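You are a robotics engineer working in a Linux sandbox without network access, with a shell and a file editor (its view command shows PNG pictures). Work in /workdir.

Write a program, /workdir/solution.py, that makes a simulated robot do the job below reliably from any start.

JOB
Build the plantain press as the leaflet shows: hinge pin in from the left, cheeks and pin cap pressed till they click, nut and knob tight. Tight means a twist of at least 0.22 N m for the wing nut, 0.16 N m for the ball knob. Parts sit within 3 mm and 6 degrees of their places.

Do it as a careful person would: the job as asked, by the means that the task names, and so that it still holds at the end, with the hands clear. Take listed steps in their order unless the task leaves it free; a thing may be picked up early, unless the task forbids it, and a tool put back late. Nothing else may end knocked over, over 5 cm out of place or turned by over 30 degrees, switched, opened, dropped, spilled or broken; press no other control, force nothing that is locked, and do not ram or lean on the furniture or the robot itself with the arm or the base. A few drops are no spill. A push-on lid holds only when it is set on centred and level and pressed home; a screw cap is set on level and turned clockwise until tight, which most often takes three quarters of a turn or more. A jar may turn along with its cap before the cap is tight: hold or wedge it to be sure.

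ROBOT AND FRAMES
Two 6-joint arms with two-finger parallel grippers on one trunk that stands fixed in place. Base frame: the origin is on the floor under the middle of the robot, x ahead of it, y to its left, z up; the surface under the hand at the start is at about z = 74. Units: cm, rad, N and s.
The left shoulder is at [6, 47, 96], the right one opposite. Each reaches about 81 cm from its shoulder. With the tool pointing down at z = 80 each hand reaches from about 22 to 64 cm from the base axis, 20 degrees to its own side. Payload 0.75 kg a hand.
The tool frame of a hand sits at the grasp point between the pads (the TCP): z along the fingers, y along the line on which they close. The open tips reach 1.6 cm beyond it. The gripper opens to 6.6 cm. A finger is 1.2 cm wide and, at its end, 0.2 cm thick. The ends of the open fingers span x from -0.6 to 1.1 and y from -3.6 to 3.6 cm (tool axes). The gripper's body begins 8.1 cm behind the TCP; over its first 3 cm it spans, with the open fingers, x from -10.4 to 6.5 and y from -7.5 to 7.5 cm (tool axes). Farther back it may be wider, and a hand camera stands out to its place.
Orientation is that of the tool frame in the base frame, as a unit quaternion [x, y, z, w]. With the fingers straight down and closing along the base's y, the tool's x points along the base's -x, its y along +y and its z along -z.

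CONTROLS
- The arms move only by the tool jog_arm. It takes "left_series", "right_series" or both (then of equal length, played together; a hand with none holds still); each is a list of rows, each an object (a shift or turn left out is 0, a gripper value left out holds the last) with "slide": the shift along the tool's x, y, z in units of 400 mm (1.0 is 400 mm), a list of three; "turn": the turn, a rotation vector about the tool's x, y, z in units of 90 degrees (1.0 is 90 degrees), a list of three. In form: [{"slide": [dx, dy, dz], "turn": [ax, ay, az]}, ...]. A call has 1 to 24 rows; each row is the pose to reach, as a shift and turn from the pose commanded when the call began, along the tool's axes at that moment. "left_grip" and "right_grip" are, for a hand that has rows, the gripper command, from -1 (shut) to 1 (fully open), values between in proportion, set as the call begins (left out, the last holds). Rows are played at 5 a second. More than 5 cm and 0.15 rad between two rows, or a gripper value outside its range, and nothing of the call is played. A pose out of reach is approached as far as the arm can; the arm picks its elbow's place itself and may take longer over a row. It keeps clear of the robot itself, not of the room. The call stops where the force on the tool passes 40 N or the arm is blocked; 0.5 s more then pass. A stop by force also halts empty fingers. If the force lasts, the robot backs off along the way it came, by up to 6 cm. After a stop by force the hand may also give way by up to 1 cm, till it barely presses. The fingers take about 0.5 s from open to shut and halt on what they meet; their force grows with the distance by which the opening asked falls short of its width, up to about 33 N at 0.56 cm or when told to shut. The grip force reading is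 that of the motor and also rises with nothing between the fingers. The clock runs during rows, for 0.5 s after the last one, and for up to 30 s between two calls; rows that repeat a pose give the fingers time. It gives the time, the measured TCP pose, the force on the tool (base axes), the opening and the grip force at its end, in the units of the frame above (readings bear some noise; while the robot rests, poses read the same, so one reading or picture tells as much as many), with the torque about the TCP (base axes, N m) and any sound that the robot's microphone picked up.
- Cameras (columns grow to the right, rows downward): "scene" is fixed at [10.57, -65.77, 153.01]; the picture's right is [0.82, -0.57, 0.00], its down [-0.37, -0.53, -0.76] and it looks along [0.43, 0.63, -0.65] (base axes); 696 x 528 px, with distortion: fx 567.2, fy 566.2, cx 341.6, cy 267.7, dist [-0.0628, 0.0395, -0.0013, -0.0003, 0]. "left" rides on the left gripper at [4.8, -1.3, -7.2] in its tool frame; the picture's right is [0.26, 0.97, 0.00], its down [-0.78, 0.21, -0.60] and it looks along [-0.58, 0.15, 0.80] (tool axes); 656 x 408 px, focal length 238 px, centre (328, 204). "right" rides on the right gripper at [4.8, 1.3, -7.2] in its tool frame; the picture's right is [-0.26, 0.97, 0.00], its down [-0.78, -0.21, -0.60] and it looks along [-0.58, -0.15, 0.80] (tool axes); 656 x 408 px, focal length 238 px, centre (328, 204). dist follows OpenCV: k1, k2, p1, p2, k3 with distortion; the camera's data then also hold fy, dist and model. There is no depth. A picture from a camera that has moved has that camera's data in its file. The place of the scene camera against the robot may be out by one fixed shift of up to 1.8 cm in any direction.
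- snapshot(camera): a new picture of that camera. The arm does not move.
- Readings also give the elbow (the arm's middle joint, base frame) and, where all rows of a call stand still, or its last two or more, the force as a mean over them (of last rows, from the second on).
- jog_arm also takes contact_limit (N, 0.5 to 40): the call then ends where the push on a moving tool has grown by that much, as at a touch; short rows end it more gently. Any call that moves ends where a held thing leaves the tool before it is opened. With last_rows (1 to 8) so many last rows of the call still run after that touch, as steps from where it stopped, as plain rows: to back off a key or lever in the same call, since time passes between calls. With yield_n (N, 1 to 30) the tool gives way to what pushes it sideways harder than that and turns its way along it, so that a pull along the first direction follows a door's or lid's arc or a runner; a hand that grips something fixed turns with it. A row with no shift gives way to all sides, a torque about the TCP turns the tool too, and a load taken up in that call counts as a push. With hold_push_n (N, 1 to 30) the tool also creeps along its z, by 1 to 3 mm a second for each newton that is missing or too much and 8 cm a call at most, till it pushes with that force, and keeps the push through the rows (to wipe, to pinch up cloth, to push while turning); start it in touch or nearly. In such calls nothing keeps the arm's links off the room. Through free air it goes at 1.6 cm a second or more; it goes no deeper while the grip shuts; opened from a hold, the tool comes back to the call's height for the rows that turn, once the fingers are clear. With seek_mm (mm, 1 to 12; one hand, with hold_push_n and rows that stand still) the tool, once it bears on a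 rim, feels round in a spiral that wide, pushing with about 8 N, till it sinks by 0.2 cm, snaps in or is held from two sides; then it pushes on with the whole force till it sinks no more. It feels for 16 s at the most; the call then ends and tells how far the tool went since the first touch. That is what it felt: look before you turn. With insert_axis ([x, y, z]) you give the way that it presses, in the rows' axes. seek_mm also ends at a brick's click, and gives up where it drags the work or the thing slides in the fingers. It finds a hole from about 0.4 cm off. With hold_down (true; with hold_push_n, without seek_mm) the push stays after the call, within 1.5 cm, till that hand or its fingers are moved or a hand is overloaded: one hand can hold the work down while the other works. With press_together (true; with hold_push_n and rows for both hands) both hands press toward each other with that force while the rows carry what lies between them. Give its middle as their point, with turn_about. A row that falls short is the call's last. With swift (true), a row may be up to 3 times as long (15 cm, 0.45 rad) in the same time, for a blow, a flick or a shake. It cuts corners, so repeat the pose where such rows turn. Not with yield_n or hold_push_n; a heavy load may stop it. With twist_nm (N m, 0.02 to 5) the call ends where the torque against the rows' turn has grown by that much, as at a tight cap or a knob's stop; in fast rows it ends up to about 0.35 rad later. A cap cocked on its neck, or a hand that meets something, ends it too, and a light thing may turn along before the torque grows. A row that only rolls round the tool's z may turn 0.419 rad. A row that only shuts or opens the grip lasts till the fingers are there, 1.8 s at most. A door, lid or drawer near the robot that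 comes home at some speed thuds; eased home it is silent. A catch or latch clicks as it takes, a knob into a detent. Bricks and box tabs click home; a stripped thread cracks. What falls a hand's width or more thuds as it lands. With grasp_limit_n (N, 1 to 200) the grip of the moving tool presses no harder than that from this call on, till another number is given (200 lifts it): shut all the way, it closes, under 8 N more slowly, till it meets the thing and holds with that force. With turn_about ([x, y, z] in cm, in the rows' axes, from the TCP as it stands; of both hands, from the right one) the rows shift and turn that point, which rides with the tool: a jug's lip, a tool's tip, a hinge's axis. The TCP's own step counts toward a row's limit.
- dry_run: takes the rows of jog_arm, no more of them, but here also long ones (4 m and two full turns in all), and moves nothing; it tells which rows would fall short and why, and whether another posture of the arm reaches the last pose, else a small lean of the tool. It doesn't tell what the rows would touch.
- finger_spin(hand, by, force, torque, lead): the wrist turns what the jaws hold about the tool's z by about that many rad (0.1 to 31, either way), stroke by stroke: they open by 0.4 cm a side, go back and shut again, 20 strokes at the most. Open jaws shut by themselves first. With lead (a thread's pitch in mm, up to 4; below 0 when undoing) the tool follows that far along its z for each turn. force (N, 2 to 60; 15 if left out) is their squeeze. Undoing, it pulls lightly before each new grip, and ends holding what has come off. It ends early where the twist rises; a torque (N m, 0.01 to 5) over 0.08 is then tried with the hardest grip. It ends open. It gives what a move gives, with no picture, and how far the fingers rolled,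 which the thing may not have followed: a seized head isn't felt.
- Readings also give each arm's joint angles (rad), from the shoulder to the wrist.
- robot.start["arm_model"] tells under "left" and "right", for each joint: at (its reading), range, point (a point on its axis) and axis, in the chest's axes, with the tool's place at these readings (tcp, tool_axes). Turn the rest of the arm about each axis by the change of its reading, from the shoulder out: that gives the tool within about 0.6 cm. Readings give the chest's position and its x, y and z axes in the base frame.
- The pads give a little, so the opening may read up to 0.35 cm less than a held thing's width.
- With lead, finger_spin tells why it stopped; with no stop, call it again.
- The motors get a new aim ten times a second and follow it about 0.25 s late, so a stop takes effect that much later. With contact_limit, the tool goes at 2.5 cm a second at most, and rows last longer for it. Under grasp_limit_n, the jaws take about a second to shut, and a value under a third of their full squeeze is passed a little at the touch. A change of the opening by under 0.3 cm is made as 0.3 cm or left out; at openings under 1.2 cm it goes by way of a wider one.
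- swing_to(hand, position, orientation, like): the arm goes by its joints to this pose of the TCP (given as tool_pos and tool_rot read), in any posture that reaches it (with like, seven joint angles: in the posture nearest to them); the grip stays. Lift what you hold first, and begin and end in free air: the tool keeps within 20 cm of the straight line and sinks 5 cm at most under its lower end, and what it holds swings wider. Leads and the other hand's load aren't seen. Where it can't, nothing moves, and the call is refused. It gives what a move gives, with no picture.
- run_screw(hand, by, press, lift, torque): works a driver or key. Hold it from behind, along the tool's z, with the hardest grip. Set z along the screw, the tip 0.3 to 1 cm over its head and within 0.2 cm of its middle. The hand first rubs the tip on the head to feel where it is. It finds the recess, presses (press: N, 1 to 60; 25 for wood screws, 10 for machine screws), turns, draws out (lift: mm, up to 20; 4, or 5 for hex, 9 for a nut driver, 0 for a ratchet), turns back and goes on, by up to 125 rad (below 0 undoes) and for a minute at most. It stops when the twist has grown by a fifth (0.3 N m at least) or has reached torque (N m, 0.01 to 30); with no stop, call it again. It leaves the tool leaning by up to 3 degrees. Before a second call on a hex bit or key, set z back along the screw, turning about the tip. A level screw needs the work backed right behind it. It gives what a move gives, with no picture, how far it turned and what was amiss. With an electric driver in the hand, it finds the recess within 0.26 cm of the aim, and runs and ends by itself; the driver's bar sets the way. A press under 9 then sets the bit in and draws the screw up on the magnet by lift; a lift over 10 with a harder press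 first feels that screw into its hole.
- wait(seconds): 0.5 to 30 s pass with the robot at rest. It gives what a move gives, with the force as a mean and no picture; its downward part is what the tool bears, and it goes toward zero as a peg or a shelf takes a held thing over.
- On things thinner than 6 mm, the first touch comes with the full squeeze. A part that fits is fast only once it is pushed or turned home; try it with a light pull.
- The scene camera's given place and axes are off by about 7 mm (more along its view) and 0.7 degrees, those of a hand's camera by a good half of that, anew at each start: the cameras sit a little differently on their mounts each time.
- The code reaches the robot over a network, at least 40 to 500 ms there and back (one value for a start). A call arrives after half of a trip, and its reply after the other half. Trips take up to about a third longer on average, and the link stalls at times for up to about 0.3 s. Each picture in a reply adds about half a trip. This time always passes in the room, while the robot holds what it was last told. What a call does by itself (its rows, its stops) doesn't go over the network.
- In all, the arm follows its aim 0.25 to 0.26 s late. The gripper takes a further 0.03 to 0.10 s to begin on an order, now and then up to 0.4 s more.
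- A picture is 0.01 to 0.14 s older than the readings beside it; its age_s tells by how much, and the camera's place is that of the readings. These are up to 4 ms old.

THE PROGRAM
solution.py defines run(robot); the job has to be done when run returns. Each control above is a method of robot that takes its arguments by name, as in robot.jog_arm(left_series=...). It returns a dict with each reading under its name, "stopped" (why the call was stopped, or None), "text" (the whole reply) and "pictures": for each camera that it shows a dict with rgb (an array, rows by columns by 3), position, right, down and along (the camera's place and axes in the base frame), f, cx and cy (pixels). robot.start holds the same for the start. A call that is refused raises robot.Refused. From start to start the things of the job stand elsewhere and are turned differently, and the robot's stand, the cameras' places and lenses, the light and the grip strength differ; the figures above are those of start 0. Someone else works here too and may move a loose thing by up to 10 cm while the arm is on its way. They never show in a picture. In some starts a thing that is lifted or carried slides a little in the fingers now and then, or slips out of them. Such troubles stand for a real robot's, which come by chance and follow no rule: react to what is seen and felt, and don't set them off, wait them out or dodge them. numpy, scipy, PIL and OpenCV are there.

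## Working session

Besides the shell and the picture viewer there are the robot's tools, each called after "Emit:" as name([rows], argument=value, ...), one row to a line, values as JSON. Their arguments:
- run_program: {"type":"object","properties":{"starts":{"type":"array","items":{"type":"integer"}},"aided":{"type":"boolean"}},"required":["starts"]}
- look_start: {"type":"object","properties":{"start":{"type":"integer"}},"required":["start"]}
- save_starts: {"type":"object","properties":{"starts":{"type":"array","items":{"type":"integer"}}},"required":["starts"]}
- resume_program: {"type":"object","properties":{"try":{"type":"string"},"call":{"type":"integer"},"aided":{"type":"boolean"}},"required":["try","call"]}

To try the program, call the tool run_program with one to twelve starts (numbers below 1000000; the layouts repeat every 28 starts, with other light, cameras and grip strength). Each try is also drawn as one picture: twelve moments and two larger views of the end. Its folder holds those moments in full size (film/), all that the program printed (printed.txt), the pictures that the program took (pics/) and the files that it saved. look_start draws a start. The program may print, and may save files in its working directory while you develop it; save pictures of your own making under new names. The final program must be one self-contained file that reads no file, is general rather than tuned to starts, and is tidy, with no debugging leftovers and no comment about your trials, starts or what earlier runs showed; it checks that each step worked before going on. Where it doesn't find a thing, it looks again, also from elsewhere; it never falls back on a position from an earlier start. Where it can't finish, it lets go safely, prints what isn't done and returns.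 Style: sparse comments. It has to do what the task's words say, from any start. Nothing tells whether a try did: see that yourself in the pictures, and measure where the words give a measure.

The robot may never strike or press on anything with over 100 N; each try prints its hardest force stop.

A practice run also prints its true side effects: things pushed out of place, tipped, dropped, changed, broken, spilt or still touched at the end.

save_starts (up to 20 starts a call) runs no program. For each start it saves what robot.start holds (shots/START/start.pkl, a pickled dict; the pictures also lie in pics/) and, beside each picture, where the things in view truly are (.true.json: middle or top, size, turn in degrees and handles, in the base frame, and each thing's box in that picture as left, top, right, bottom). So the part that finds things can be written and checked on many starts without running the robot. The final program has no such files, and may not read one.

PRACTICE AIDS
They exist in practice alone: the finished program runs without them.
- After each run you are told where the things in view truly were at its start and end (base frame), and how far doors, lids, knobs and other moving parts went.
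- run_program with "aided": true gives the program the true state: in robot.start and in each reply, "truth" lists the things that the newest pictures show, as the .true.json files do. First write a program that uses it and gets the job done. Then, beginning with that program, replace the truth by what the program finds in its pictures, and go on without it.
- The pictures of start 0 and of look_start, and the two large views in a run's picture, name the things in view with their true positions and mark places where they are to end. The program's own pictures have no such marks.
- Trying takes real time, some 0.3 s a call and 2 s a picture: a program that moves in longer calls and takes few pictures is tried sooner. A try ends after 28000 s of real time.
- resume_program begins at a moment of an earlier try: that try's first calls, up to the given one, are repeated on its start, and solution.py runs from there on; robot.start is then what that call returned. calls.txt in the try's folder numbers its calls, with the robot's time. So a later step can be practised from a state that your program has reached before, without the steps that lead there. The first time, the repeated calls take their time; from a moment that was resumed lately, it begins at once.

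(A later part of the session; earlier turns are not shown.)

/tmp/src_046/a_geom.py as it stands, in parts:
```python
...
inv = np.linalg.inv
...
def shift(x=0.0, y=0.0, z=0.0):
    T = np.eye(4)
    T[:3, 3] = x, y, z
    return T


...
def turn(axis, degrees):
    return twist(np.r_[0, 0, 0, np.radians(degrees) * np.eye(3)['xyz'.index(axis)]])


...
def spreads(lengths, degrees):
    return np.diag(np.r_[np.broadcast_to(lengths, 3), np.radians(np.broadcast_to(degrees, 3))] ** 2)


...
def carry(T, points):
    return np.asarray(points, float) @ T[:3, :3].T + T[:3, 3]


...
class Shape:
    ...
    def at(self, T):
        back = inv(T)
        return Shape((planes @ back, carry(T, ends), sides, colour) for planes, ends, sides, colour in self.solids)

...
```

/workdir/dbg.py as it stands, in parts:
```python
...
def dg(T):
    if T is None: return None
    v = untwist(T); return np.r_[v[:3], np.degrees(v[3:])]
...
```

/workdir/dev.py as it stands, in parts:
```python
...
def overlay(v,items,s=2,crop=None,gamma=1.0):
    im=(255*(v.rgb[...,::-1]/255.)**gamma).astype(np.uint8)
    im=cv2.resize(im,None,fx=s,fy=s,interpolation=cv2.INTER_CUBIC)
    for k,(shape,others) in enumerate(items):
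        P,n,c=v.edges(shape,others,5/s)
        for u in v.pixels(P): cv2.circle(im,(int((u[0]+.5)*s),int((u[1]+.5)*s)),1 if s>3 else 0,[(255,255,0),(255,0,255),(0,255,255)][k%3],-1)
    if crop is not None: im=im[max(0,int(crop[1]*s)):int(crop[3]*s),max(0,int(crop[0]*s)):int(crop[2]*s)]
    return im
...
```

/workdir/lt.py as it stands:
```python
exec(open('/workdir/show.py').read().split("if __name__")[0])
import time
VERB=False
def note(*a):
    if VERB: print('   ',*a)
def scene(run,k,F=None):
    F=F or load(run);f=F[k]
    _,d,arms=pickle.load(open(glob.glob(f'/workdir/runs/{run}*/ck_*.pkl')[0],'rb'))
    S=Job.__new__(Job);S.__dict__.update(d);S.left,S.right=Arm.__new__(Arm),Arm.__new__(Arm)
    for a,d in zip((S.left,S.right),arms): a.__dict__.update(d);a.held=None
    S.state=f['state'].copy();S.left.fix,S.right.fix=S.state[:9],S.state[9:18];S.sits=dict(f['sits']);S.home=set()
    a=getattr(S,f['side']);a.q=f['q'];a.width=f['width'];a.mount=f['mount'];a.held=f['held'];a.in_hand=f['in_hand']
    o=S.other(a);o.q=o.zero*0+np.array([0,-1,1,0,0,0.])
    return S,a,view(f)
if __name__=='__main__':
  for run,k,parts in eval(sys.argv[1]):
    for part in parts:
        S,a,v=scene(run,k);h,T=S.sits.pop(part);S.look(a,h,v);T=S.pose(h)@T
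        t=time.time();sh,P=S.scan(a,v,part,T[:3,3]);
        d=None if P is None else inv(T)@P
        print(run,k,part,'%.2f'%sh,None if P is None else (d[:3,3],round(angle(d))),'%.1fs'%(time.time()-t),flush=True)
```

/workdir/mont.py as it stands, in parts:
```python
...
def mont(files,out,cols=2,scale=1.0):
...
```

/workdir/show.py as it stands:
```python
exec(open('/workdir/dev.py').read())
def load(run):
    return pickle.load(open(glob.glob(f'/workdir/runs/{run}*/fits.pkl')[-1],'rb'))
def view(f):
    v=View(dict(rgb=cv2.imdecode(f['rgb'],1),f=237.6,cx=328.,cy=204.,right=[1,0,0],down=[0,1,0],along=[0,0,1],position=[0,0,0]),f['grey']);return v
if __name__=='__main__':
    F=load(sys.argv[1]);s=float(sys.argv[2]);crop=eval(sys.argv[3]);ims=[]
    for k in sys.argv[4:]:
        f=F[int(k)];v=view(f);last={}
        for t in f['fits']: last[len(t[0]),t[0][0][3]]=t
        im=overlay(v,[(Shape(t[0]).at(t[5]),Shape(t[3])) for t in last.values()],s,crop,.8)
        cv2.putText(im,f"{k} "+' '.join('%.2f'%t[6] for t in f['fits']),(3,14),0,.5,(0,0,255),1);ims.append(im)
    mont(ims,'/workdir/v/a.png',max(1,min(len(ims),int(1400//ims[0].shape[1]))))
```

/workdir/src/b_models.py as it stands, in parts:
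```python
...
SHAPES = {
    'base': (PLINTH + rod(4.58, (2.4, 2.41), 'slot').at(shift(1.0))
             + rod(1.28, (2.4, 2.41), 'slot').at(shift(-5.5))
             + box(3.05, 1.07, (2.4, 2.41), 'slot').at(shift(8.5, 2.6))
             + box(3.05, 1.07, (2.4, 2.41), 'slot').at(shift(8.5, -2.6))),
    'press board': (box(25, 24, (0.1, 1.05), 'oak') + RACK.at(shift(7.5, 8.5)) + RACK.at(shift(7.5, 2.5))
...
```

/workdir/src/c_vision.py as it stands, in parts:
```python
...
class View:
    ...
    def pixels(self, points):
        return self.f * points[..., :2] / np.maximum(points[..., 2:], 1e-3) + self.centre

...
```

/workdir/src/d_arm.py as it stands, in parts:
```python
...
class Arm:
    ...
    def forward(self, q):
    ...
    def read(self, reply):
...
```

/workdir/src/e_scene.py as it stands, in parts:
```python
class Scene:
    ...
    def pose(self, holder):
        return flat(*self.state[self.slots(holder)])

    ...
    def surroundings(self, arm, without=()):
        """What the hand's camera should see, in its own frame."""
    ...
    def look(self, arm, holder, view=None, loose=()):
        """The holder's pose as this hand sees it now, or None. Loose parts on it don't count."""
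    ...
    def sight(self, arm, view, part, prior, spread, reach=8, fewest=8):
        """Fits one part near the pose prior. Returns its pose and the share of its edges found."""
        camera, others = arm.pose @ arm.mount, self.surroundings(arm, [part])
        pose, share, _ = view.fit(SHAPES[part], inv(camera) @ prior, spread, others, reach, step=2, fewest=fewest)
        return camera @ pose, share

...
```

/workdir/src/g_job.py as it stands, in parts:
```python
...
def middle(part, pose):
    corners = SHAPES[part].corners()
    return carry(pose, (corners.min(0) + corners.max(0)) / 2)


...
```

Emit:
run_program(starts=[16,25,26,27,28,29,30,31,32,33,34,35])

```text
start 16: the program ran to its end; ended at 1038 s after 616 calls; force stops 0; side effects: none; picture: runs/056_start16/film.png
truly, at the start (base frame, cm): press base middle [51.6, 9.9, 75.2], turned -87.0 degrees; lever stop middle [43.9, 39.1, 77.7], turned -74.0 degrees; cup mould middle [62.1, 31.9, 76.6], turned -74.0 degrees; punch middle [48.2, 27.8, 78.8], turned -74.0 degrees; press lever middle [47.5, -21.7, 78.1], turned -109.0 degrees; hinge pin middle [51.9, 38.2, 76.8], turned 16.0 degrees; thick washer middle [42.9, -11.2, 76.3], turned -109.0 degrees; hinge cheek middle [58.0, 45.8, 79.4], turned -74.0 degrees; hinge cheek middle [59.7, 40.0, 79.4], turned -74.0 degrees; pin cap middle [45.0, -5.0, 76.2], turned -18.0 degrees; wing nut middle [52.1, -9.0, 76.3], turned -109.0 degrees; ball knob middle [58.8, -12.8, 77.7], turned -109.0 degrees; lever board middle [50.2, -14.7, 75.4], turned -109.0 degrees; press board middle [53.2, 35.5, 75.4], turned -74.0 degrees
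truly, at the end (base frame, cm): press base middle [36.0, 9.7, 75.2], turned -88.0 degrees; lever stop middle [30.5, 9.5, 77.5], turned -129.0 degrees; cup mould middle [36.9, 9.8, 77.1], turned -89.0 degrees; punch middle [37.0, 9.8, 80.6], turned 176.0 degrees; press lever middle [34.9, 9.7, 81.8], turned -88.0 degrees; hinge pin middle [44.5, 10.0, 80.9], turned -179.0 degrees; thick washer middle [37.0, 9.8, 82.3], turned -89.0 degrees; hinge cheek middle [44.4, 12.5, 79.0], turned -89.0 degrees; hinge cheek middle [44.5, 7.3, 79.0], turned -88.0 degrees; pin cap middle [44.6, 5.6, 80.9], turned 1.0 degrees; wing nut middle [37.0, 9.8, 83.6], turned 157.0 degrees; ball knob middle [25.3, 9.5, 84.6], turned -89.0 degrees; press board middle [53.1, 35.5, 75.4], turned -74.0 degrees; lever board middle [50.1, -14.7, 75.4], turned -109.0 degrees
Trouble: the punch is not where it was
[179 295s v56] locate punch 0 0.83 0.91 [45.79 35.54 75.33 -0.38 -1.21 18.19]

start 25: the program ran to its end; ended at 1067 s after 648 calls; force stops 0; side effects: none; picture: runs/056_start25/film.png
truly, at the start (base frame, cm): press base middle [58.1, 10.6, 75.2], turned -93.0 degrees; lever stop middle [39.4, 40.2, 77.7], turned -95.0 degrees; cup mould middle [53.8, 26.8, 76.6], turned -95.0 degrees; punch middle [39.3, 28.1, 78.8], turned -95.0 degrees; press lever middle [45.3, -22.7, 78.1], turned -105.0 degrees; hinge pin middle [46.5, 36.4, 76.8], turned -5.0 degrees; thick washer middle [40.1, -12.6, 76.3], turned -105.0 degrees; hinge cheek middle [55.0, 41.3, 79.4], turned -95.0 degrees; hinge cheek middle [54.5, 35.3, 79.4], turned -95.0 degrees; pin cap middle [41.8, -6.3, 76.2], turned -15.0 degrees; wing nut middle [49.1, -9.8, 76.3], turned -105.0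 degrees; ball knob middle [56.0, -13.2, 77.7], turned -105.0 degrees; lever board middle [47.6, -15.6, 75.4], turned -105.0 degrees; press board middle [46.8, 33.5, 75.4], turned -95.0 degrees
truly, at the end (base frame, cm): press base middle [36.8, 8.5, 75.2], turned -92.0 degrees; lever stop middle [31.3, 8.7, 77.5], turned -152.0 degrees; cup mould middle [37.8, 8.6, 77.1], turned -94.0 degrees; punch middle [37.9, 8.5, 80.6], turned 172.0 degrees; press lever middle [35.7, 8.6, 81.8], turned -92.0 degrees; hinge pin middle [45.3, 8.3, 81.0], turned 179.0 degrees; thick washer middle [37.9, 8.5, 82.3], turned -93.0 degrees; hinge cheek middle [45.3, 10.8, 79.0], turned -92.0 degrees; hinge cheek middle [45.2, 5.6, 79.0], turned -92.0 degrees; pin cap middle [45.1, 3.9, 81.0], turned -2.0 degrees; wing nut middle [37.9, 8.5, 83.6], turned 178.0 degrees; ball knob middle [26.1, 8.9, 84.6], turned -51.0 degrees; press board middle [46.8, 33.5, 75.4], turned -95.0 degrees; lever board middle [47.4, -15.6, 75.4], turned -105.0 degrees

start 26: the program ran to its end; ended at 1055 s after 648 calls; force stops 0; side effects: none; picture: runs/056_start26/film.png
truly, at the start (base frame, cm): press base middle [58.6, 12.1, 75.2], turned -90.0 degrees; lever stop middle [39.3, 40.7, 77.7], turned -86.0 degrees; cup mould middle [55.6, 29.8, 76.6], turned -86.0 degrees; punch middle [41.2, 28.8, 78.8], turned -86.0 degrees; press lever middle [48.6, -20.6, 78.1], turned -66.0 degrees; hinge pin middle [47.0, 38.1, 76.8], turned 4.0 degrees; thick washer middle [38.2, -15.9, 76.3], turned -66.0 degrees; hinge cheek middle [54.6, 44.3, 79.4], turned -86.0 degrees; hinge cheek middle [55.1, 38.3, 79.4], turned -86.0 degrees; pin cap middle [35.5, -9.9, 76.2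], turned 24.0 degrees; wing nut middle [43.5, -8.1, 76.3], turned -66.0 degrees; ball knob middle [51.0, -6.5, 77.7], turned -66.0 degrees; lever board middle [45.9, -13.6, 75.4], turned -66.0 degrees; press board middle [47.7, 35.3, 75.4], turned -86.0 degrees
truly, at the end (base frame, cm): press base middle [36.3, 10.7, 75.2], turned -90.0 degrees; cup mould middle [37.2, 10.8, 77.1], turned -92.0 degrees; punch middle [37.2, 10.8, 80.6], turned 174.0 degrees; press lever middle [35.1, 10.8, 81.8], turned -90.0 degrees; hinge pin middle [44.7, 10.7, 80.9], turned 180.0 degrees; thick washer middle [37.2, 10.8, 82.3], turned -49.0 degrees; hinge cheek middle [44.8, 13.3, 79.0], turned -90.0 degrees; hinge cheek middle [44.8, 8.1, 79.0], turned -90.0 degrees; pin cap middle [44.7, 6.4, 80.9], turned 0.0 degrees; wing nut middle [37.2, 10.8, 83.6], turned 130.0 degrees; ball knob middle [25.4, 10.8, 84.6], turned -28.0 degrees; press board middle [47.6, 35.3, 75.4], turned -86.0 degrees; lever board middle [45.8, -13.6, 75.4], turned -66.0 degrees
Trouble: the base is not to be seen
[514 835s v130]  ROBOT jog_arm ['stopped in row 4 (left hand): the torque grew by the amount asked']
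[516 837s v130]  ROBOT jog_arm ['stopped in row 3 (left hand): the torque grew by the amount asked']
[626 1022s v143]  ROBOT jog_arm ['stopped in row 4 (left hand): the torque grew by the amount asked']

start 27: the program ran to its end; ended at 1080 s after 651 calls; force stops 0; side effects: none; picture: runs/056_start27/film.png
truly, at the start (base frame, cm): press base middle [57.3, 8.3, 75.2], turned -88.0 degrees; lever stop middle [38.5, 40.4, 77.7], turned -102.0 degrees; cup mould middle [51.3, 25.5, 76.6], turned -102.0 degrees; punch middle [37.1, 28.5, 78.8], turned -102.0 degrees; press lever middle [51.0, -23.7, 78.1], turned -104.0 degrees; hinge pin middle [45.2, 35.9, 76.8], turned -12.0 degrees; thick washer middle [45.5, -13.6, 76.3], turned -104.0 degrees; hinge cheek middle [54.2, 39.7, 79.4], turned -102.0 degrees; hinge cheek middle [53.0, 33.9, 79.4], turned -102.0 degrees; pin cap middle [47.0, -7.3, 76.2], turned -13.0 degrees; wing nut middle [54.5, -10.6, 76.3], turned -104.0 degrees; ball knob middle [61.4, -13.9, 77.7], turned -104.0 degrees; lever board middle [53.1, -16.5, 75.4], turned -104.0 degrees; press board middle [45.1, 32.9, 75.4], turned -102.0 degrees
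truly, at the end (base frame, cm): press base middle [36.6, 6.2, 75.2], turned -89.0 degrees; lever stop middle [31.1, 6.0, 77.5], turned -149.0 degrees; cup mould middle [37.6, 6.3, 77.1], turned -89.0 degrees; punch middle [37.7, 6.2, 80.5], turned 175.0 degrees; press lever middle [35.6, 6.2, 81.8], turned -89.0 degrees; hinge pin middle [45.1, 6.3, 80.9], turned -178.0 degrees; thick washer middle [37.7, 6.2, 82.3], turned -88.0 degrees; hinge cheek middle [45.0, 8.9, 79.0], turned -89.0 degrees; hinge cheek middle [45.1, 3.7, 79.0], turned -89.0 degrees; pin cap middle [45.2, 2.0, 81.0], turned 1.0 degrees; wing nut middle [37.7, 6.2, 83.6], turned 157.0 degrees; ball knob middle [25.9, 6.0, 84.6], turned -65.0 degrees; press board middle [45.1, 32.9, 75.4], turned -102.0 degrees; lever board middle [53.0, -16.5, 75.4], turned -104.0 degrees
[569 946s v156]  ROBOT jog_arm ['stopped in row 4 (left hand): the torque grew by the amount asked']

start 28: the program ran to its end; ended at 1024 s after 632 calls; force stops 0; side effects: none; picture: runs/056_start28/film.png
truly, at the start (base frame, cm): press base middle [58.1, 11.1, 75.2], turned -87.0 degrees; lever stop middle [44.3, 41.8, 77.7], turned -89.0 degrees; cup mould middle [60.1, 30.2, 76.6], turned -89.0 degrees; punch middle [45.6, 29.9, 78.8], turned -89.0 degrees; press lever middle [48.5, -17.2, 78.1], turned -92.0 degrees; hinge pin middle [51.8, 38.9, 76.8], turned 1.0 degrees; thick washer middle [41.1, -8.4, 76.3], turned -92.0 degrees; hinge cheek middle [59.8, 44.7, 79.4], turned -89.0 degrees; hinge cheek middle [59.9, 38.7, 79.4], turned -89.0 degrees; pin cap middle [41.3, -1.9, 76.2], turned -2.0 degrees; wing nut middle [49.3, -3.7, 76.3], turned -92.0 degrees; ball knob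 middle [56.7, -5.4, 77.7], turned -92.0 degrees; lever board middle [49.1, -9.7, 75.4], turned -92.0 degrees; press board middle [52.5, 36.0, 75.4], turned -89.0 degrees
truly, at the end (base frame, cm): press base middle [35.3, 10.3, 75.2], turned -89.0 degrees; lever stop middle [29.8, 10.2, 77.5], turned -149.0 degrees; cup mould middle [36.3, 10.4, 77.1], turned -110.0 degrees; punch middle [36.4, 10.4, 80.6], turned 174.0 degrees; press lever middle [34.2, 10.4, 81.8], turned -89.0 degrees; hinge pin middle [43.8, 10.4, 80.9], turned -179.0 degrees; thick washer middle [36.4, 10.4, 82.3], turned -130.0 degrees; hinge cheek middle [43.8, 13.0, 79.0], turned -89.0 degrees; hinge cheek middle [43.8, 7.8, 79.0], turned -89.0 degrees; pin cap middle [43.9, 6.0, 80.9], turned 1.0 degrees; wing nut middle [36.4, 10.4, 83.6], turned 179.0 degrees; ball knob middle [24.6, 10.3, 84.6], turned -47.0 degrees; press board middle [52.3, 36.0, 75.4], turned -88.0 degrees; lever board middle [49.0, -9.7, 75.4], turned -92.0 degrees
[549 894s v142]  ROBOT jog_arm ['stopped in row 4 (left hand): the torque grew by the amount asked']
[551 896s v142]  ROBOT jog_arm ['stopped in row 4 (left hand): the torque grew by the amount asked']

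start 29: the program ran to its end; ended at 1174 s after 639 calls; force stops 0; side effects: none; picture: runs/056_start29/film.png
truly, at the start (base frame, cm): press base middle [55.8, 9.7, 75.2], turned -88.0 degrees; lever stop middle [45.8, 40.8, 77.7], turned -77.0 degrees; cup mould middle [63.6, 32.6, 76.6], turned -77.0 degrees; punch middle [49.5, 29.3, 78.8], turned -77.0 degrees; press lever middle [53.6, -23.8, 78.1], turned -103.0 degrees; hinge pin middle [53.8, 39.4, 76.8], turned 13.0 degrees; thick washer middle [48.1, -13.8, 76.3], turned -103.0 degrees; hinge cheek middle [60.3, 46.7, 79.4], turned -77.0 degrees; hinge cheek middle [61.7, 40.8, 79.4], turned -77.0 degrees; pin cap middle [49.6, -7.4, 76.2], turned -13.0 degrees; wing nut middle [57.0, -10.7, 76.3], turned -103.0 degrees; ball knob middle [64.0, -13.9, 77.7], turned -103.0 degrees; lever board middle [55.7, -16.6, 75.4], turned -103.0 degrees
truly, at the end (base frame, cm): press base middle [36.5, 7.7, 75.2], turned -87.0 degrees; lever stop middle [31.0, 7.5, 77.5], turned -128.0 degrees; cup mould middle [37.5, 7.9, 77.1], turned -107.0 degrees; punch middle [37.6, 7.8, 80.5], turned 177.0 degrees; press lever middle [35.4, 7.7, 81.8], turned -87.0 degrees; hinge pin middle [45.0, 8.1, 80.9], turned 3.0 degrees; thick washer middle [37.6, 7.9, 82.3], turned -148.0 degrees; hinge cheek middle [44.9, 10.7, 79.0], turned -88.0 degrees; hinge cheek middle [45.1, 5.5, 79.0], turned -87.0 degrees; pin cap middle [45.2, 3.8, 80.9], turned 3.0 degrees; wing nut middle [37.6, 7.8, 83.6], turned 160.0 degrees; ball knob middle [25.8, 7.3, 84.6], turned -70.0 degrees; press board middle [54.9, 36.7, 75.4], turned -77.0 degrees; lever board middle [55.5, -16.7, 75.4], turned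 -103.0 degrees
[508 930s v131]  ROBOT jog_arm ['stopped in row 14 (right hand): the held thing left the tool']
Trouble: the knob has left the fingers
[519 958s v133] locate knob 0 1.01 1.0 [ 63.6  -13.88  75.29  -0.19  -0.07 -13.05]
[553 1022s v144]  ROBOT jog_arm ['stopped in row 4 (left hand): the torque grew by the amount asked']

start 30: the program ran to its end; ended at 1159 s after 631 calls; force stops 0; side effects: none; picture: runs/056_start30/film.png
truly, at the start (base frame, cm): press base middle [54.3, 10.0, 75.2], turned -97.0 degrees; lever stop middle [51.1, 44.0, 77.7], turned -110.0 degrees; cup mould middle [61.6, 27.4, 76.6], turned -110.0 degrees; punch middle [48.0, 32.3, 78.8], turned -110.0 degrees; press lever middle [58.7, -22.4, 78.1], turned -89.0 degrees; hinge pin middle [57.1, 38.5, 76.8], turned -20.0 degrees; thick washer middle [51.0, -14.0, 76.3], turned -89.0 degrees; hinge cheek middle [66.6, 41.1, 79.4], turned -110.0 degrees; hinge cheek middle [64.5, 35.4, 79.4], turned -110.0 degrees; pin cap middle [50.9, -7.5, 76.2], turned 1.0 degrees; wing nut middle [58.9, -8.9, 76.3], turned -89.0 degrees; ball knob middle [66.4, -10.3, 77.7], turned -89.0 degrees; lever board middle [59.0, -14.9, 75.4], turned -89.0 degrees
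truly, at the end (base frame, cm): press base middle [38.1, 6.5, 75.2], turned -99.0 degrees; lever stop middle [32.6, 7.4, 77.5], turned -159.0 degrees; cup mould middle [39.1, 6.5, 77.1], turned -139.0 degrees; punch middle [39.2, 6.4, 80.6], turned -105.0 degrees; press lever middle [37.0, 6.8, 81.8], turned -99.0 degrees; hinge pin middle [46.5, 5.3, 80.9], turned -9.0 degrees; thick washer middle [39.1, 6.4, 82.3], turned -82.0 degrees; hinge cheek middle [46.9, 7.7, 79.0], turned -99.0 degrees; hinge cheek middle [46.0, 2.6, 79.0], turned -99.0 degrees; pin cap middle [45.8, 1.0, 80.9], turned -9.0 degrees; wing nut middle [39.2, 6.4, 83.6], turned 162.0 degrees; ball knob middle [27.5, 8.3, 84.6], turned -59.0 degrees; press board middle [56.4, 35.7, 75.4], turned -110.0 degrees; lever board middle [58.7, -15.0, 75.4], turned -89.0 degrees
Trouble: the punch is not where it was
[181 336s v57] locate punch 0 0.9 0.93 [ 52.31  38.54  75.25   0.07  -0.79 -17.57]

start 31: the program ran to its end; ended at 1312 s after 686 calls; force stops 0; side effects: none; picture: runs/056_start31/film.png
truly, at the start (base frame, cm): press base middle [51.7, 8.9, 75.2], turned -89.0 degrees; lever stop middle [56.1, 37.3, 77.7], turned -72.0 degrees; cup mould middle [74.5, 30.6, 76.6], turned -72.0 degrees; punch middle [60.7, 26.2, 78.8], turned -72.0 degrees; press lever middle [55.4, -22.5, 78.1], turned -69.0 degrees; hinge pin middle [64.1, 36.6, 76.8], turned 18.0 degrees; thick washer middle [45.2, -17.3, 76.3], turned -69.0 degrees; hinge cheek middle [70.1, 44.4, 79.4], turned -72.0 degrees; hinge cheek middle [71.9, 38.7, 79.4], turned -72.0 degrees; pin cap middle [42.9, -11.2, 76.2], turned 21.0 degrees; wing nut middle [51.0, -9.8, 76.3], turned -69.0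 degrees; ball knob middle [58.5, -8.5, 77.7], turned -69.0 degrees; lever board middle [53.1, -15.4, 75.4], turned -69.0 degrees
truly, at the end (base frame, cm): press base middle [36.1, 6.1, 75.2], turned -90.0 degrees; lever stop middle [30.6, 6.1, 77.5], turned -130.0 degrees; cup mould middle [37.1, 6.2, 77.1], turned -111.0 degrees; punch middle [37.2, 6.1, 80.6], turned 174.0 degrees; press lever middle [35.1, 6.1, 81.8], turned -90.0 degrees; hinge pin middle [44.6, 6.1, 80.9], turned 0.0 degrees; thick washer middle [37.2, 6.2, 82.3], turned -111.0 degrees; hinge cheek middle [44.6, 8.7, 79.0], turned -90.0 degrees; hinge cheek middle [44.6, 3.5, 79.0], turned -90.0 degrees; pin cap middle [44.7, 1.7, 81.0], turned 0.0 degrees; wing nut middle [37.2, 6.1, 83.6], turned 153.0 degrees; ball knob middle [25.4, 6.1, 84.6], turned -47.0 degrees; lever board middle [53.1, -15.4, 75.4], turned -69.0 degrees; press board middle [65.2, 34.0, 75.4], turned -72.0 degrees

start 32: the program ran to its end; ended at 1098 s after 622 calls; force stops 0; side effects: none; picture: runs/056_start32/film.png
truly, at the start (base frame, cm): press base middle [52.0, 10.4, 75.2], turned -97.0 degrees; lever stop middle [47.8, 44.8, 77.7], turned -102.0 degrees; cup mould middle [60.5, 29.9, 76.6], turned -102.0 degrees; punch middle [46.3, 32.9, 78.8], turned -102.0 degrees; press lever middle [53.2, -19.6, 78.1], turned -89.0 degrees; hinge pin middle [54.4, 40.3, 76.8], turned -12.0 degrees; thick washer middle [45.4, -11.2, 76.3], turned -89.0 degrees; hinge cheek middle [63.5, 44.1, 79.4], turned -102.0 degrees; hinge cheek middle [62.3, 38.3, 79.4], turned -102.0 degrees; pin cap middle [45.2, -4.7, 76.2], turned 2.0 degrees; wing nut middle [53.3, -6.0, 76.3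], turned -89.0 degrees; ball knob middle [60.8, -7.4, 77.7], turned -89.0 degrees; press board middle [54.4, 37.3, 75.4], turned -102.0 degrees; lever board middle [53.4, -12.0, 75.4], turned -89.0 degrees
truly, at the end (base frame, cm): press base middle [36.9, 9.6, 75.2], turned -97.0 degrees; lever stop middle [31.4, 10.2, 77.5], turned -137.0 degrees; cup mould middle [37.9, 9.5, 77.1], turned -136.0 degrees; punch middle [37.9, 9.5, 80.5], turned -103.0 degrees; press lever middle [35.8, 9.8, 81.8], turned -97.0 degrees; hinge pin middle [45.3, 8.6, 80.9], turned -7.0 degrees; thick washer middle [38.0, 9.5, 82.3], turned -80.0 degrees; hinge cheek middle [45.6, 11.1, 79.0], turned -96.0 degrees; hinge cheek middle [45.0, 6.0, 79.0], turned -97.0 degrees; pin cap middle [44.8, 4.2, 80.9], turned -7.0 degrees; wing nut middle [37.9, 9.5, 83.6], turned 169.0 degrees; ball knob middle [26.2, 10.9, 84.6], turned -47.0 degrees; press board middle [54.0, 37.4, 75.4], turned -101.0 degrees; lever board middle [53.3, -12.2, 75.4], turned -89.0 degrees
[120 206s v36]  ROBOT jog_arm ['stopped in row 12 (left hand): the held thing left the tool']
Trouble: the cup has left the fingers
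[130 223s v38] locate cup 0 1.0 0.99 [ 60.8   30.21  75.19  -0.09  -0.46 -11.1 ]

start 33: the program ran to its end; ended at 583 s after 300 calls; force stops 0; side effects: none; picture: runs/056_start33/film.png
truly, at the start (base frame, cm): press base middle [60.1, 11.0, 75.2], turned -93.0 degrees; lever stop middle [50.7, 40.2, 77.7], turned -71.0 degrees; cup mould middle [69.2, 33.7, 76.6], turned -71.0 degrees; punch middle [55.5, 29.1, 78.8], turned -71.0 degrees; press lever middle [53.9, -22.6, 78.1], turned -82.0 degrees; hinge pin middle [58.7, 39.6, 76.8], turned 19.0 degrees; thick washer middle [45.1, -15.2, 76.3], turned -82.0 degrees; hinge cheek middle [64.6, 47.5, 79.4], turned -71.0 degrees; hinge cheek middle [66.5, 41.8, 79.4], turned -71.0 degrees; pin cap middle [44.2, -8.8, 76.2], turned 8.0 degrees; wing nut middle [52.4, -9.1, 76.3], turned -82.0 degrees; ball knob middle [60.0, -9.6, 77.7], turned -82.0 degrees; lever board middle [53.2, -15.1, 75.4], turned -82.0 degrees
truly, at the end (base frame, cm): press base middle [37.1, 6.1, 75.2], turned -94.0 degrees; lever stop middle [31.6, 6.5, 77.5], turned -142.0 degrees; cup mould middle [38.1, 5.9, 77.1], turned -90.0 degrees; punch middle [64.1, 19.3, 76.2], turned -137.0 degrees; press lever middle [53.9, -22.6, 78.1], turned -82.0 degrees; hinge pin middle [58.5, 39.5, 76.8], turned 19.0 degrees; hinge cheek middle [45.7, 8.1, 79.0], turned -95.0 degrees; hinge cheek middle [45.4, 2.9, 79.0], turned -94.0 degrees; pin cap middle [44.2, -8.8, 76.2], turned 8.0 degrees; wing nut middle [52.4, -9.1, 76.3], turned -82.0 degrees; ball knob middle [60.0, -9.6, 77.7], turned -82.0 degrees; press board middle [59.9, 37.0, 75.4], turned -71.0 degrees; lever board middle [53.2, -15.1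, 75.4], turned -82.0 degrees
[141 240s v40]  ROBOT jog_arm ['stopped in row 9 (left hand): the held thing left the tool']
Trouble: the cup has left the fingers
[152 258s v42] locate cup 0 1.04 1.04 [68.91 33.63 75.33 -0.28 -0.3  18.84]
[226 380s v63]  ROBOT jog_arm ['stopped in row 6 (left hand): the held thing left the tool']
Trouble: the punch has left the fingers
[236 402s v65] locate punch 0 0.97 0.82 [ 61.4   21.38  77.57 111.12  57.    30.97]
[239 408s v66] locate punch 1 0.48 0.82 [ 61.4   21.38  77.57 111.12  57.    30.97]
[242 424s v66]  ROBOT jog_arm ['left hand out of reach, approached as far as the arm can: row 6 (row 6: joint 5 at its end (1 is at the shoulder); short by 0.3 cm and 0.087 rad)']
Trouble: the punch is not where it was
[253 451s v69] locate punch 0 0.84 0.81 [61.35 21.96 76.27 82.15 33.72 33.13]
[258 466s v71] locate punch 1 0.77 0.84 [61.41 21.96 76.25 82.61 33.69 31.8 ]
[261 477s v71]  ROBOT jog_arm ['left hand out of reach, approached as far as the arm can: row 15 (row 15: joint 2 at its end (1 is at the shoulder); short by 0.7 cm and 0.0 rad)']
Trouble: the punch is not where it was
[272 504s v74] locate punch 0 0.88 0.83 [61.32 21.94 76.22 82.03 34.78 34.07]
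[277 520s v76] locate punch 1 0.79 0.83 [61.32 21.94 76.22 82.03 34.78 34.07]
[280 531s v76]  ROBOT jog_arm ['left hand out of reach, approached as far as the arm can: row 15 (row 15: joint 2 at its end (1 is at the shoulder); short by 0.9 cm and 0.0 rad)']
Trouble: the punch is not where it was
[291 556s v79] locate punch 0 0.87 0.82 [61.32 21.96 76.25 81.83 34.62 33.8 ]
[296 573s v81] locate punch 1 0.8 0.82 [61.32 21.96 76.25 81.83 34.62 33.8 ]
[299 583s v81]  ROBOT jog_arm ['left hand out of reach, approached as far as the arm can: row 14 (row 14: joint 2 at its end (1 is at the shoulder); short by 0.8 cm and 0.0 rad)']
Trouble: the punch is not where it was
[300 583s v82] GAVE UP punch

start 34: the program ran to its end; ended at 1247 s after 707 calls; force stops 0; side effects: none; picture: runs/056_start34/film.png
truly, at the start (base frame, cm): press base middle [55.7, 11.4, 75.2], turned -96.0 degrees; lever stop middle [42.4, 39.3, 77.7], turned -84.0 degrees; cup mould middle [59.0, 28.9, 76.6], turned -84.0 degrees; punch middle [44.6, 27.4, 78.8], turned -84.0 degrees; press lever middle [51.0, -21.8, 78.1], turned -80.0 degrees; hinge pin middle [50.1, 37.0, 76.8], turned 6.0 degrees; thick washer middle [42.0, -14.8, 76.3], turned -80.0 degrees; hinge cheek middle [57.5, 43.4, 79.4], turned -84.0 degrees; hinge cheek middle [58.2, 37.4, 79.4], turned -84.0 degrees; pin cap middle [40.8, -8.4, 76.2], turned 10.0 degrees; wing nut middle [49.0, -8.5, 76.3], turned -80.0 degrees; ball knob middle [56.6, -8.6, 77.7], turned -80.0 degrees; lever board middle [50.0, -14.4, 75.4], turned -80.0 degrees; press board middle [51.0, 34.1, 75.4], turned -84.0 degrees
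truly, at the end (base frame, cm): press base middle [36.1, 4.4, 75.2], turned -87.0 degrees; lever stop middle [30.7, 4.1, 77.5], turned -126.0 degrees; cup mould middle [37.1, 4.5, 77.1], turned -99.0 degrees; punch middle [37.2, 4.5, 80.6], turned 178.0 degrees; press lever middle [35.1, 4.4, 81.8], turned -86.0 degrees; hinge pin middle [44.7, 5.0, 80.9], turned 3.0 degrees; thick washer middle [37.2, 4.4, 82.3], turned -129.0 degrees; hinge cheek middle [44.5, 7.5, 79.0], turned -87.0 degrees; hinge cheek middle [44.8, 2.3, 79.0], turned -86.0 degrees; pin cap middle [44.9, 0.6, 80.9], turned 3.0 degrees; wing nut middle [37.3, 4.5, 83.6], turned 176.0 degrees; ball knob middle [25.5, 3.7, 84.6], turned -23.0 degrees; press board middle [50.9, 34.1, 75.4], turned -84.0 degrees; lever board middle [49.9, -14.4, 75.4], turned -80.0 degrees
[131 232s v41]  ROBOT jog_arm ['heard: thud', 'stopped in row 8 (left hand): the held thing left the tool']
Trouble: the cup has left the fingers
[141 249s v43] locate cup 0 0.99 0.95 [59.33 29.71 75.56 -7.98  6.3   6.97]
[618 1093s v151]  ROBOT jog_arm ['stopped in row 4 (left hand): the held thing left the tool']
Trouble: the knob is not tight

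start 35: the program ran to its end; ended at 928 s after 515 calls; force stops 2, the hardest at 40 N; side effects: none; picture: runs/056_start35/film.png
truly, at the start (base frame, cm): press base middle [54.7, 7.6, 75.2], turned -92.0 degrees; lever stop middle [49.1, 35.6, 77.7], turned -74.0 degrees; cup mould middle [67.3, 28.3, 76.6], turned -74.0 degrees; punch middle [53.4, 24.3, 78.8], turned -74.0 degrees; press lever middle [52.4, -23.9, 78.1], turned -106.0 degrees; hinge pin middle [57.1, 34.7, 76.8], turned 16.0 degrees; thick washer middle [47.4, -13.7, 76.3], turned -106.0 degrees; hinge cheek middle [63.3, 42.3, 79.4], turned -74.0 degrees; hinge cheek middle [65.0, 36.5, 79.4], turned -74.0 degrees; pin cap middle [49.1, -7.4, 76.2], turned -15.0 degrees; wing nut middle [56.4, -11.0, 76.3], turned -106.0 degrees; ball knob middle [63.2, -14.5, 77.7], turned -106.0 degrees; lever board middle [54.8, -16.8, 75.4], turned -106.0 degrees; press board middle [58.4, 32.0, 75.4], turned -74.0 degrees
truly, at the end (base frame, cm): press base middle [34.4, 7.9, 75.2], turned -82.0 degrees; lever stop middle [28.9, 7.2, 77.5], turned -106.0 degrees; cup mould middle [35.4, 8.0, 77.1], turned -99.0 degrees; punch middle [35.3, 8.0, 80.5], turned -171.0 degrees; press lever middle [33.2, 7.7, 81.8], turned -82.0 degrees; hinge pin middle [42.6, 10.6, 81.1], turned -171.0 degrees; thick washer middle [47.4, -13.7, 76.3], turned -106.0 degrees; hinge cheek middle [42.4, 11.7, 79.1], turned -82.0 degrees; hinge cheek middle [43.1, 6.6, 79.0], turned -82.0 degrees; pin cap middle [49.1, -7.4, 76.2], turned -15.0 degrees; wing nut middle [56.4, -11.0, 76.3], turned -106.0 degrees; ball knob middle [63.2, -14.5, 77.7], turned -106.0 degrees; press board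 middle [58.0, 32.1, 75.4], turned -74.0 degrees; lever board middle [54.8, -16.8, 75.4], turned -106.0 degrees
in row 6 (left hand): the held thing left the tool']
Trouble: the pin has left the fingers
[308 503s v92] locate pin 0 0.63 0.41 [ 55.23  44.84  74.75   3.77  -2.73 -73.97]
[311 507s v93] locate pin 1 0.46 0.41 [ 55.23  44.84  74.75   3.77  -2.73 -73.97]
[314 513s v94] locate pin 2 0.32 0.41 [ 55.23  44.84  74.75   3.77  -2.73 -73.97]
[317 519s v95] locate pin 3 0.38 0.41 [ 55.23  44.84  74.75   3.77  -2.73 -73.97]
[322 530s v97] locate pin 4 0.84 0.77 [  50.77   47.11   74.59   -0.59   -7.32 -170.29]
[336 559s v100]  ROBOT jog_arm ['left hand out of reach, approached as far as the arm can: row 4 (row 4: joint 6 at its end (1 is at the shoulder); short by 0.4 cm and 0.035 rad)']
[337 560s v100]  ROBOT jog_arm ['left hand out of reach, approached as far as the arm can: row 1 (row 1: joint 6 at its end (1 is at the shoulder); short by 0.5 cm and 0.07 rad)']
[339 564s v101]  ROBOT jog_arm ['left hand out of reach, approached as far as the arm can: row 12 (row 12: the arm is stretched; short by 1.3 cm and 0.122 rad)']
[342 573s v102]  ROBOT jog_arm ['left hand out of reach, approached as far as the arm can: row 15 (row 15: the arm is stretched; short by 1.2 cm and 0.105 rad)']
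[347 591s v103]  ROBOT jog_arm ['left hand out of reach, approached as far as the arm can: row 13 (row 13: the arm is stretched; short by 0.6 cm and 0.052 rad)']
[350 602s v103]  ROBOT jog_arm ['left hand out of reach, approached as far as the arm can: row 9 (row 9: joint 6 at its end (1 is at the shoulder); short by 0.4 cm and 0.052 rad)']
[356 632s v103]  ROBOT jog_arm ['left hand out of reach, approached as far as the arm can: row 22 (row 22: joint 6 at its end (1 is at the shoulder); short by 0.5 cm and 0.017 rad)']
[362 662s v103]  ROBOT jog_arm ['left hand out of reach, approached as far as the arm can: row 22 (row 22: joint 6 at its end (1 is at the shoulder); short by 0.5 cm and 0.017 rad)']
Trouble: the base is not to be seen
Trouble: the left hand cannot reach [45.  9. 82.]
[449 831s v122]  ROBOT jog_arm ['stopped in row 4 (left hand): the force on the tool passed its limit at 40 N (the readings are from after the stop)']
[451 833s v122]  ROBOT jog_arm ['stopped in row 4 (left hand): the force on the tool passed its limit at 40 N (the readings are from after the stop)']
Trouble: the pin is not in its place
[514 927s v136]  ROBOT jog_arm ['heard: pop', 'stopped in row 4 (left hand): the held thing left the tool']
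Trouble: the pin has left the fingers
[515 928s v136] GAVE UP pin
```

```bash
cd /workdir
sed -n '/grip punch/,/locate punch 0/p' runs/056_start33/notes.txt | grep -v "look " | cut -c1-170 | head -30; echo; sed -n '/grip pin/,$p' runs/056_start35/notes.txt | grep -v "look \|scan\|ROBOT jog_arm ..left hand out\|over " | cut -c1-150 | head -60
```

```text
[213 355s v60] grip punch 0 0.3 0.35
[217 364s v61] find punch 0.95 [ 0.02  0.01  0.01  0.07 -0.28 -0.12]
[219 366s v62] find punch 0.97 [ 0.02  0.    0.03  0.05 -0.27 -0.01]
[222 372s v62] at grip [-0.03 -0.01  0.03  0.19  0.17 -0.09]
[223 374s v62] width 1.09
[225 377s v63] hold 0.85 7 1.09 [ 0.03  0.   -0.04 -0.04 -0.28  0.07]
[225 377s v63] checkpoint got punch
[226 380s v63]  ROBOT jog_arm ['stopped in row 6 (left hand): the held thing left the tool']
[227 381s v63] TROUBLE the punch has left the fingers
[227 381s v63] checkpoint trouble punch 0
[234 392s v64] scan 0.65 [63.  20.5 74.1] 0.64 [62.9 20.5 74.2] 0.88 [61.5 21.8 76.2] 0.40 [64.3 19.5 76.2] 0.50 [61.1 19.9 76.3] 0.47 [64.6 20.8 76.2] 0.97 [61.2 21.6 77
[236 402s v65] scan 0.75 [61.4 21.4 77.6] 0.42 [63.  20.5 73.7] 0.45 [62.9 20.5 74. ] 0.71 [61.4 21.9 76.2] 0.49 [61.3 19.6 76.3] 0.65 [61.4 21.5 77.5] 0.56 [61.5 19.7 76
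[236 402s v65] locate punch 0 0.97 0.82 [ 61.4   21.38  77.57 111.12  57.    30.97]
[239 408s v66] grip punch 44 185.79 0.36
[242 424s v66]  ROBOT jog_arm ['left hand out of reach, approached as far as the arm can: row 6 (row 6: joint 5 at its end (1 is at the shoulder); short by 0.3 cm and 0.0
[243 424s v67] find punch 0.0 [  3.56  -9.32   2.37 117.32  37.73  20.27]
[243 424s v67] TROUBLE the punch is not where it was
[243 424s v67] checkpoint trouble punch 1
[251 440s v68] scan 0.47 [62.8 20.6 74.1] 0.45 [62.8 20.6 73.8] 0.57 [62.8 20.8 74. ] 0.84 [61.4 21.9 76.2] 0.64 [66.3 32.9 77.4] 0.44 [61.1 19.8 76.3] 0.62 [66.3 32.4 78
[253 451s v69] scan 0.79 [61.3 22.  76.3] 0.46 [62.8 20.9 74.1] 0.44 [63.  20.5 73.7] 0.44 [62.8 20.9 74.1] 0.70 [61.3 21.9 76.3] 0.67 [61.4 21.4 77.5] 0.60 [61.5 19.8 76
[253 451s v69] locate punch 0 0.84 0.81 [61.35 21.96 76.27 82.15 33.72 33.13]
[258 466s v71] grip punch 44 178.03 0.36
[261 477s v71]  ROBOT jog_arm ['left hand out of reach, approached as far as the arm can: row 15 (row 15: joint 2 at its end (1 is at the shoulder); short by 0.7 cm and 0
[262 477s v72] find punch 0.0 [ 3.76 -8.81  1.05 85.94 19.55 16.96]
[262 477s v72] TROUBLE the punch is not where it was
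[262 477s v72] checkpoint trouble punch 2
[270 494s v73] scan 0.52 [62.9 20.6 74. ] 0.52 [62.9 20.6 74. ] 0.40 [62.8 20.6 74. ] 0.88 [61.4 21.9 76.2] 0.62 [66.3 32.8 77.4] 0.61 [66.1 32.7 77.6] 0.52 [61.3 19.5 76
[272 504s v74] scan 0.82 [61.3 21.9 76.2] 0.42 [62.9 20.5 73.7] 0.45 [62.9 20.6 74. ] 0.41 [62.9 20.6 74. ] 0.72 [61.3 21.9 76.2] 0.46 [61.3 19.6 76.3] 0.69 [61.4 21.4 77
[272 504s v74] locate punch 0 0.88 0.83 [61.32 21.94 76.22 82.03 34.78 34.07]
[277 520s v76] grip punch 44 178.62 0.36

[287 464s v87] grip pin 20 0.83 5.65
[291 474s v88] find pin 0.73 [-0.   -0.04 -0.    0.1   0.    0.1 ]
[293 476s v89] find pin 0.86 [-0.01 -0.04 -0.01  0.12  0.    0.16]
[294 478s v89] at grip [-0.04  0.06  0.03  0.    0.01  0.34]
[295 479s v89] width 1.65
[297 483s v90] hold 0.97 1 1.65 [-0.01  0.02 -0.   -0.03  0.62 -0.12]
[297 483s v90] checkpoint got pin
[298 485s v90]  ROBOT jog_arm ['stopped in row 6 (left hand): the held thing left the tool']
[299 486s v90] TROUBLE the pin has left the fingers
[299 486s v90] checkpoint trouble pin 0
[308 503s v92] locate pin 0 0.63 0.41 [ 55.23  44.84  74.75   3.77  -2.73 -73.97]
[311 507s v93] locate pin 1 0.46 0.41 [ 55.23  44.84  74.75   3.77  -2.73 -73.97]
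[314 513s v94] locate pin 2 0.32 0.41 [ 55.23  44.84  74.75   3.77  -2.73 -73.97]
[317 519s v95] locate pin 3 0.38 0.41 [ 55.23  44.84  74.75   3.77  -2.73 -73.97]
[322 530s v97] locate pin 4 0.84 0.77 [  50.77   47.11   74.59   -0.59   -7.32 -170.29]
[322 530s v97] grip pin 20 4.27 5.65
[326 541s v98] find pin 0.97 [ -2.24  10.26  -2.19   1.7    7.34 172.93]
[328 543s v99] find pin 0.95 [ -2.24  10.31  -2.17   1.71   7.41 172.74]
[331 548s v99] at grip [ 0.02 -0.03  0.01 -0.1   0.01 -0.15]
[332 549s v99] width 1.65
[334 553s v100] hold 0.56 12 1.65 [-0.01  0.03 -0.06  0.17 -7.71  0.68]
[334 553s v100] checkpoint got pin
[338 560s v101] hold 0.83 7 1.65 [-0.07  0.02 -0.07 -0.62  9.13 -1.38]
[341 569s v102] hold 0.84 7 1.65 [-0.03  0.02 -0.06 -0.42  4.1  -0.9 ]
[346 587s v103] hold 0.97 1 1.65 [ 0.02  0.03 -0.16 -0.05 -0.15 -0.18]
[373 711s v104] hold 0.97 1 1.65 [ 0.06  0.03 -0.18  0.03  3.12 -0.01]
[373 711s v104] probe [ -12.75   39.34    3.86   18.75   -9.17 -113.14] [-1.1  0.6 -3.6]
[376 720s v105] hold 0.72 7 1.65 [ 0.08  0.03 -0.21 -0.04  4.   -0.15]
[376 720s v105] search base 0
[376 720s v105] TROUBLE the base is not to be seen
[376 720s v105] checkpoint trouble pin 1
[380 728s v105] checkpoint got pin
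[383 735s v106] hold 0.91 7 1.65 [ 0.11  0.02 -0.25  0.18 -0.35  0.42]
[385 737s v107] hold 0.82 7 1.65 [ 0.14  0.02 -0.25 -0.18 -2.99 -0.59]
[387 740s v108] hold 0.93 1 1.65 [ 0.19  0.02 -0.25 -0.33 -8.02 -1.09]
[395 753s v109] hold 0.93 1 1.65 [ 0.3   0.02 -0.26  0.18 -9.52  0.58]
[395 753s v109] probe [ 0.39  7.9  -0.25 -1.56 -0.13 -0.23] [-4.1  9.8 -0.3]
[397 758s v110] hold 0.9 7 1.67 [ 0.39  0.01 -0.28  0.37 -8.82  1.39]
[397 758s v110] stir [ 0.44  7.89 -0.24 -1.65 -0.53 -0.26] [-6.2 15.2  2.1]
[399 760s v111] hold 0.9 7 1.67 [ 0.42  0.01 -0.3   0.29 -8.8   1.13]
[401 762s v112] hold 0.92 1 1.65 [ 0.45  0.01 -0.32 -0.14 -8.9  -0.58]
[409 772s v113] hold 0.89 7 1.65 [  0.52   0.01  -0.29  -0.06 -13.07  -0.34]
[409 772s v113] probe [ 0.37  7.92 -0.84 -3.46  1.22  1.07] [-3.7  9.5 -1.5]
[411 778s v114] hold 0.89 7 1.65 [  0.6    0.    -0.33   0.06 -14.82   0.23]
[411 778s v114] stir [ 0.33  7.95 -0.4  -5.66  1.18  1.15] [-6.8 14.8  1.3]
[413 780s v115] hold 0.91 7 1.65 [  0.63   0.01  -0.35   0.17 -16.06   0.81]
[415 782s v116] hold 0.9 7 1.65 [  0.68  -0.    -0.3   -0.15 -21.67  -0.91]
[423 795s v117] hold 0.9 7 1.67 [  0.7   -0.01  -0.28  -0.49 -24.81  -2.84]
[423 795s v117] probe [ 0.02  6.91 -0.35 -3.09  0.26  2.34] [ 0.8  0.6 -0.3]
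[425 797s v118] hold 0.87 1 1.67 [  0.71  -0.01  -0.27  -0.38 -26.89  -2.96]
[433 807s v119] hold 0.93 1 1.67 [  0.72  -0.02  -0.28  -0.38 -28.34  -3.45]
[433 807s v119] probe [-0.18  5.72 -0.42 -1.45  0.4   1.35] [ 1.4  0.7 -2.2]
[435 810s v120] hold 0.75 1 1.65 [  0.61   0.01  -0.32  -0.1  -29.68  -1.36]
[443 821s v121] hold 0.64 3 1.65 [  0.72   0.08   0.24  -0.15 -30.78  -1.05]
[443 821s v121] probe [ 0.07  2.65 -0.81 -0.63  0.37  0.16] [ 8.1 -2.1  5.9]
[445 826s v122] hold 0.84 1 1.65 [  0.8    0.07   0.08  -0.02 -25.79  -0.7 ]
[445 826s v122] stir [ 0.01  2.29 -0.28  2.65 -0.98 -0.  ] [ 6.6  2.8 -1.1]
[445 826s v122] TROUBLE the left hand cannot reach [45.  9. 82.]
[445 826s v122] checkpoint trouble pin 2
[449 831s v122]  ROBOT jog_arm ['stopped in row 4 (left hand): the force on the tool passed its limit at 40 N (the readings are from after the stop)']
```

View /workdir/runs/056_start35/film.png

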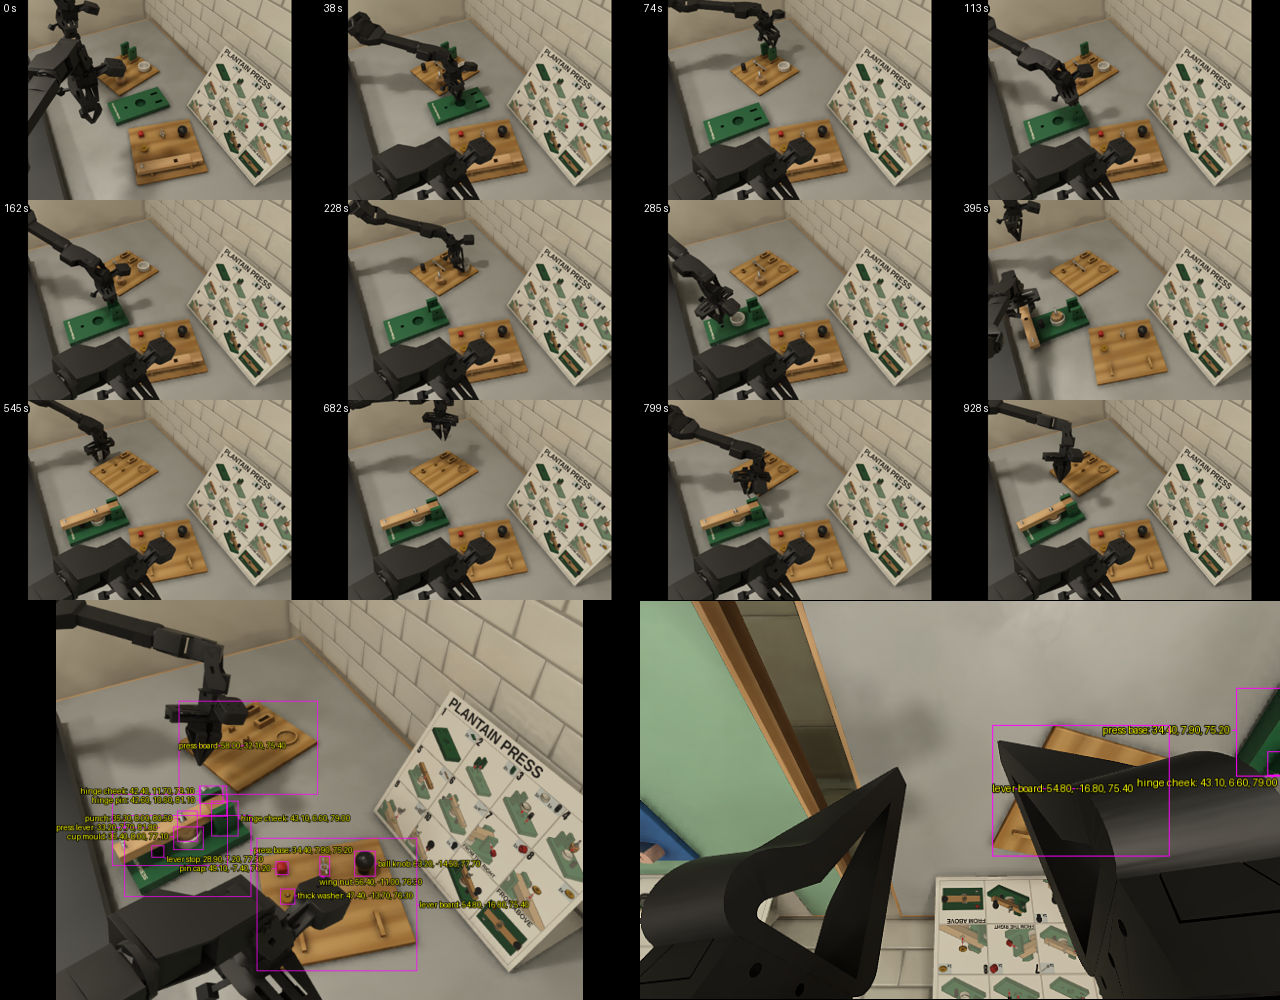

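```bash
cd /workdir && cat > t9.py <<'E'
exec(open('/workdir/lt.py').read().split("if __name__")[0])
ims=[]
for k in (64,65):
    S,a,v=scene('056_start33',k);S.look(a,'press board',v);cam=a.pose@a.mount
    for th,o in ((90,(61.35,21.96,76.27)),(113,(61.3,21.5,77.5))):
        P,sh=S.sight(a,v,'punch',shift(*o)@turn('z',43)@turn('x',th),spreads(.25,4),8,40)
        u=v.pixels(carry(inv(cam),middle('punch',P)));print(k,th,sh,dg(P) if 0 else P[:3,2])
        ims.append(overlay(v,[(SHAPES['punch'].at(inv(cam)@P),S.surroundings(a,['punch']))],3,(u[0]-58,u[1]-58,u[0]+58,u[1]+58)))
mont(ims,'/workdir/v/a.png',4)
print(S.left.limits,S.left.zero,S.left.points,S.left.axes,S.left.forward(np.zeros(6))[0])
E
python3 t9.py
```

```text
Traceback (most recent call last):
  File "/workdir/t9.py", line 1, in <module>
    exec(open('/workdir/lt.py').read().split("if __name__")[0])
    ~~~~^^^^^^^^^^^^^^^^^^^^^^^^^^^^^^^^^^^^^^^^^^^^^^^^^^^^^^^
  File "<string>", line 1
    exec(open('/workdir/show.py').read().split("
                                               ^
SyntaxError: unterminated string literal (detected at line 1)
```

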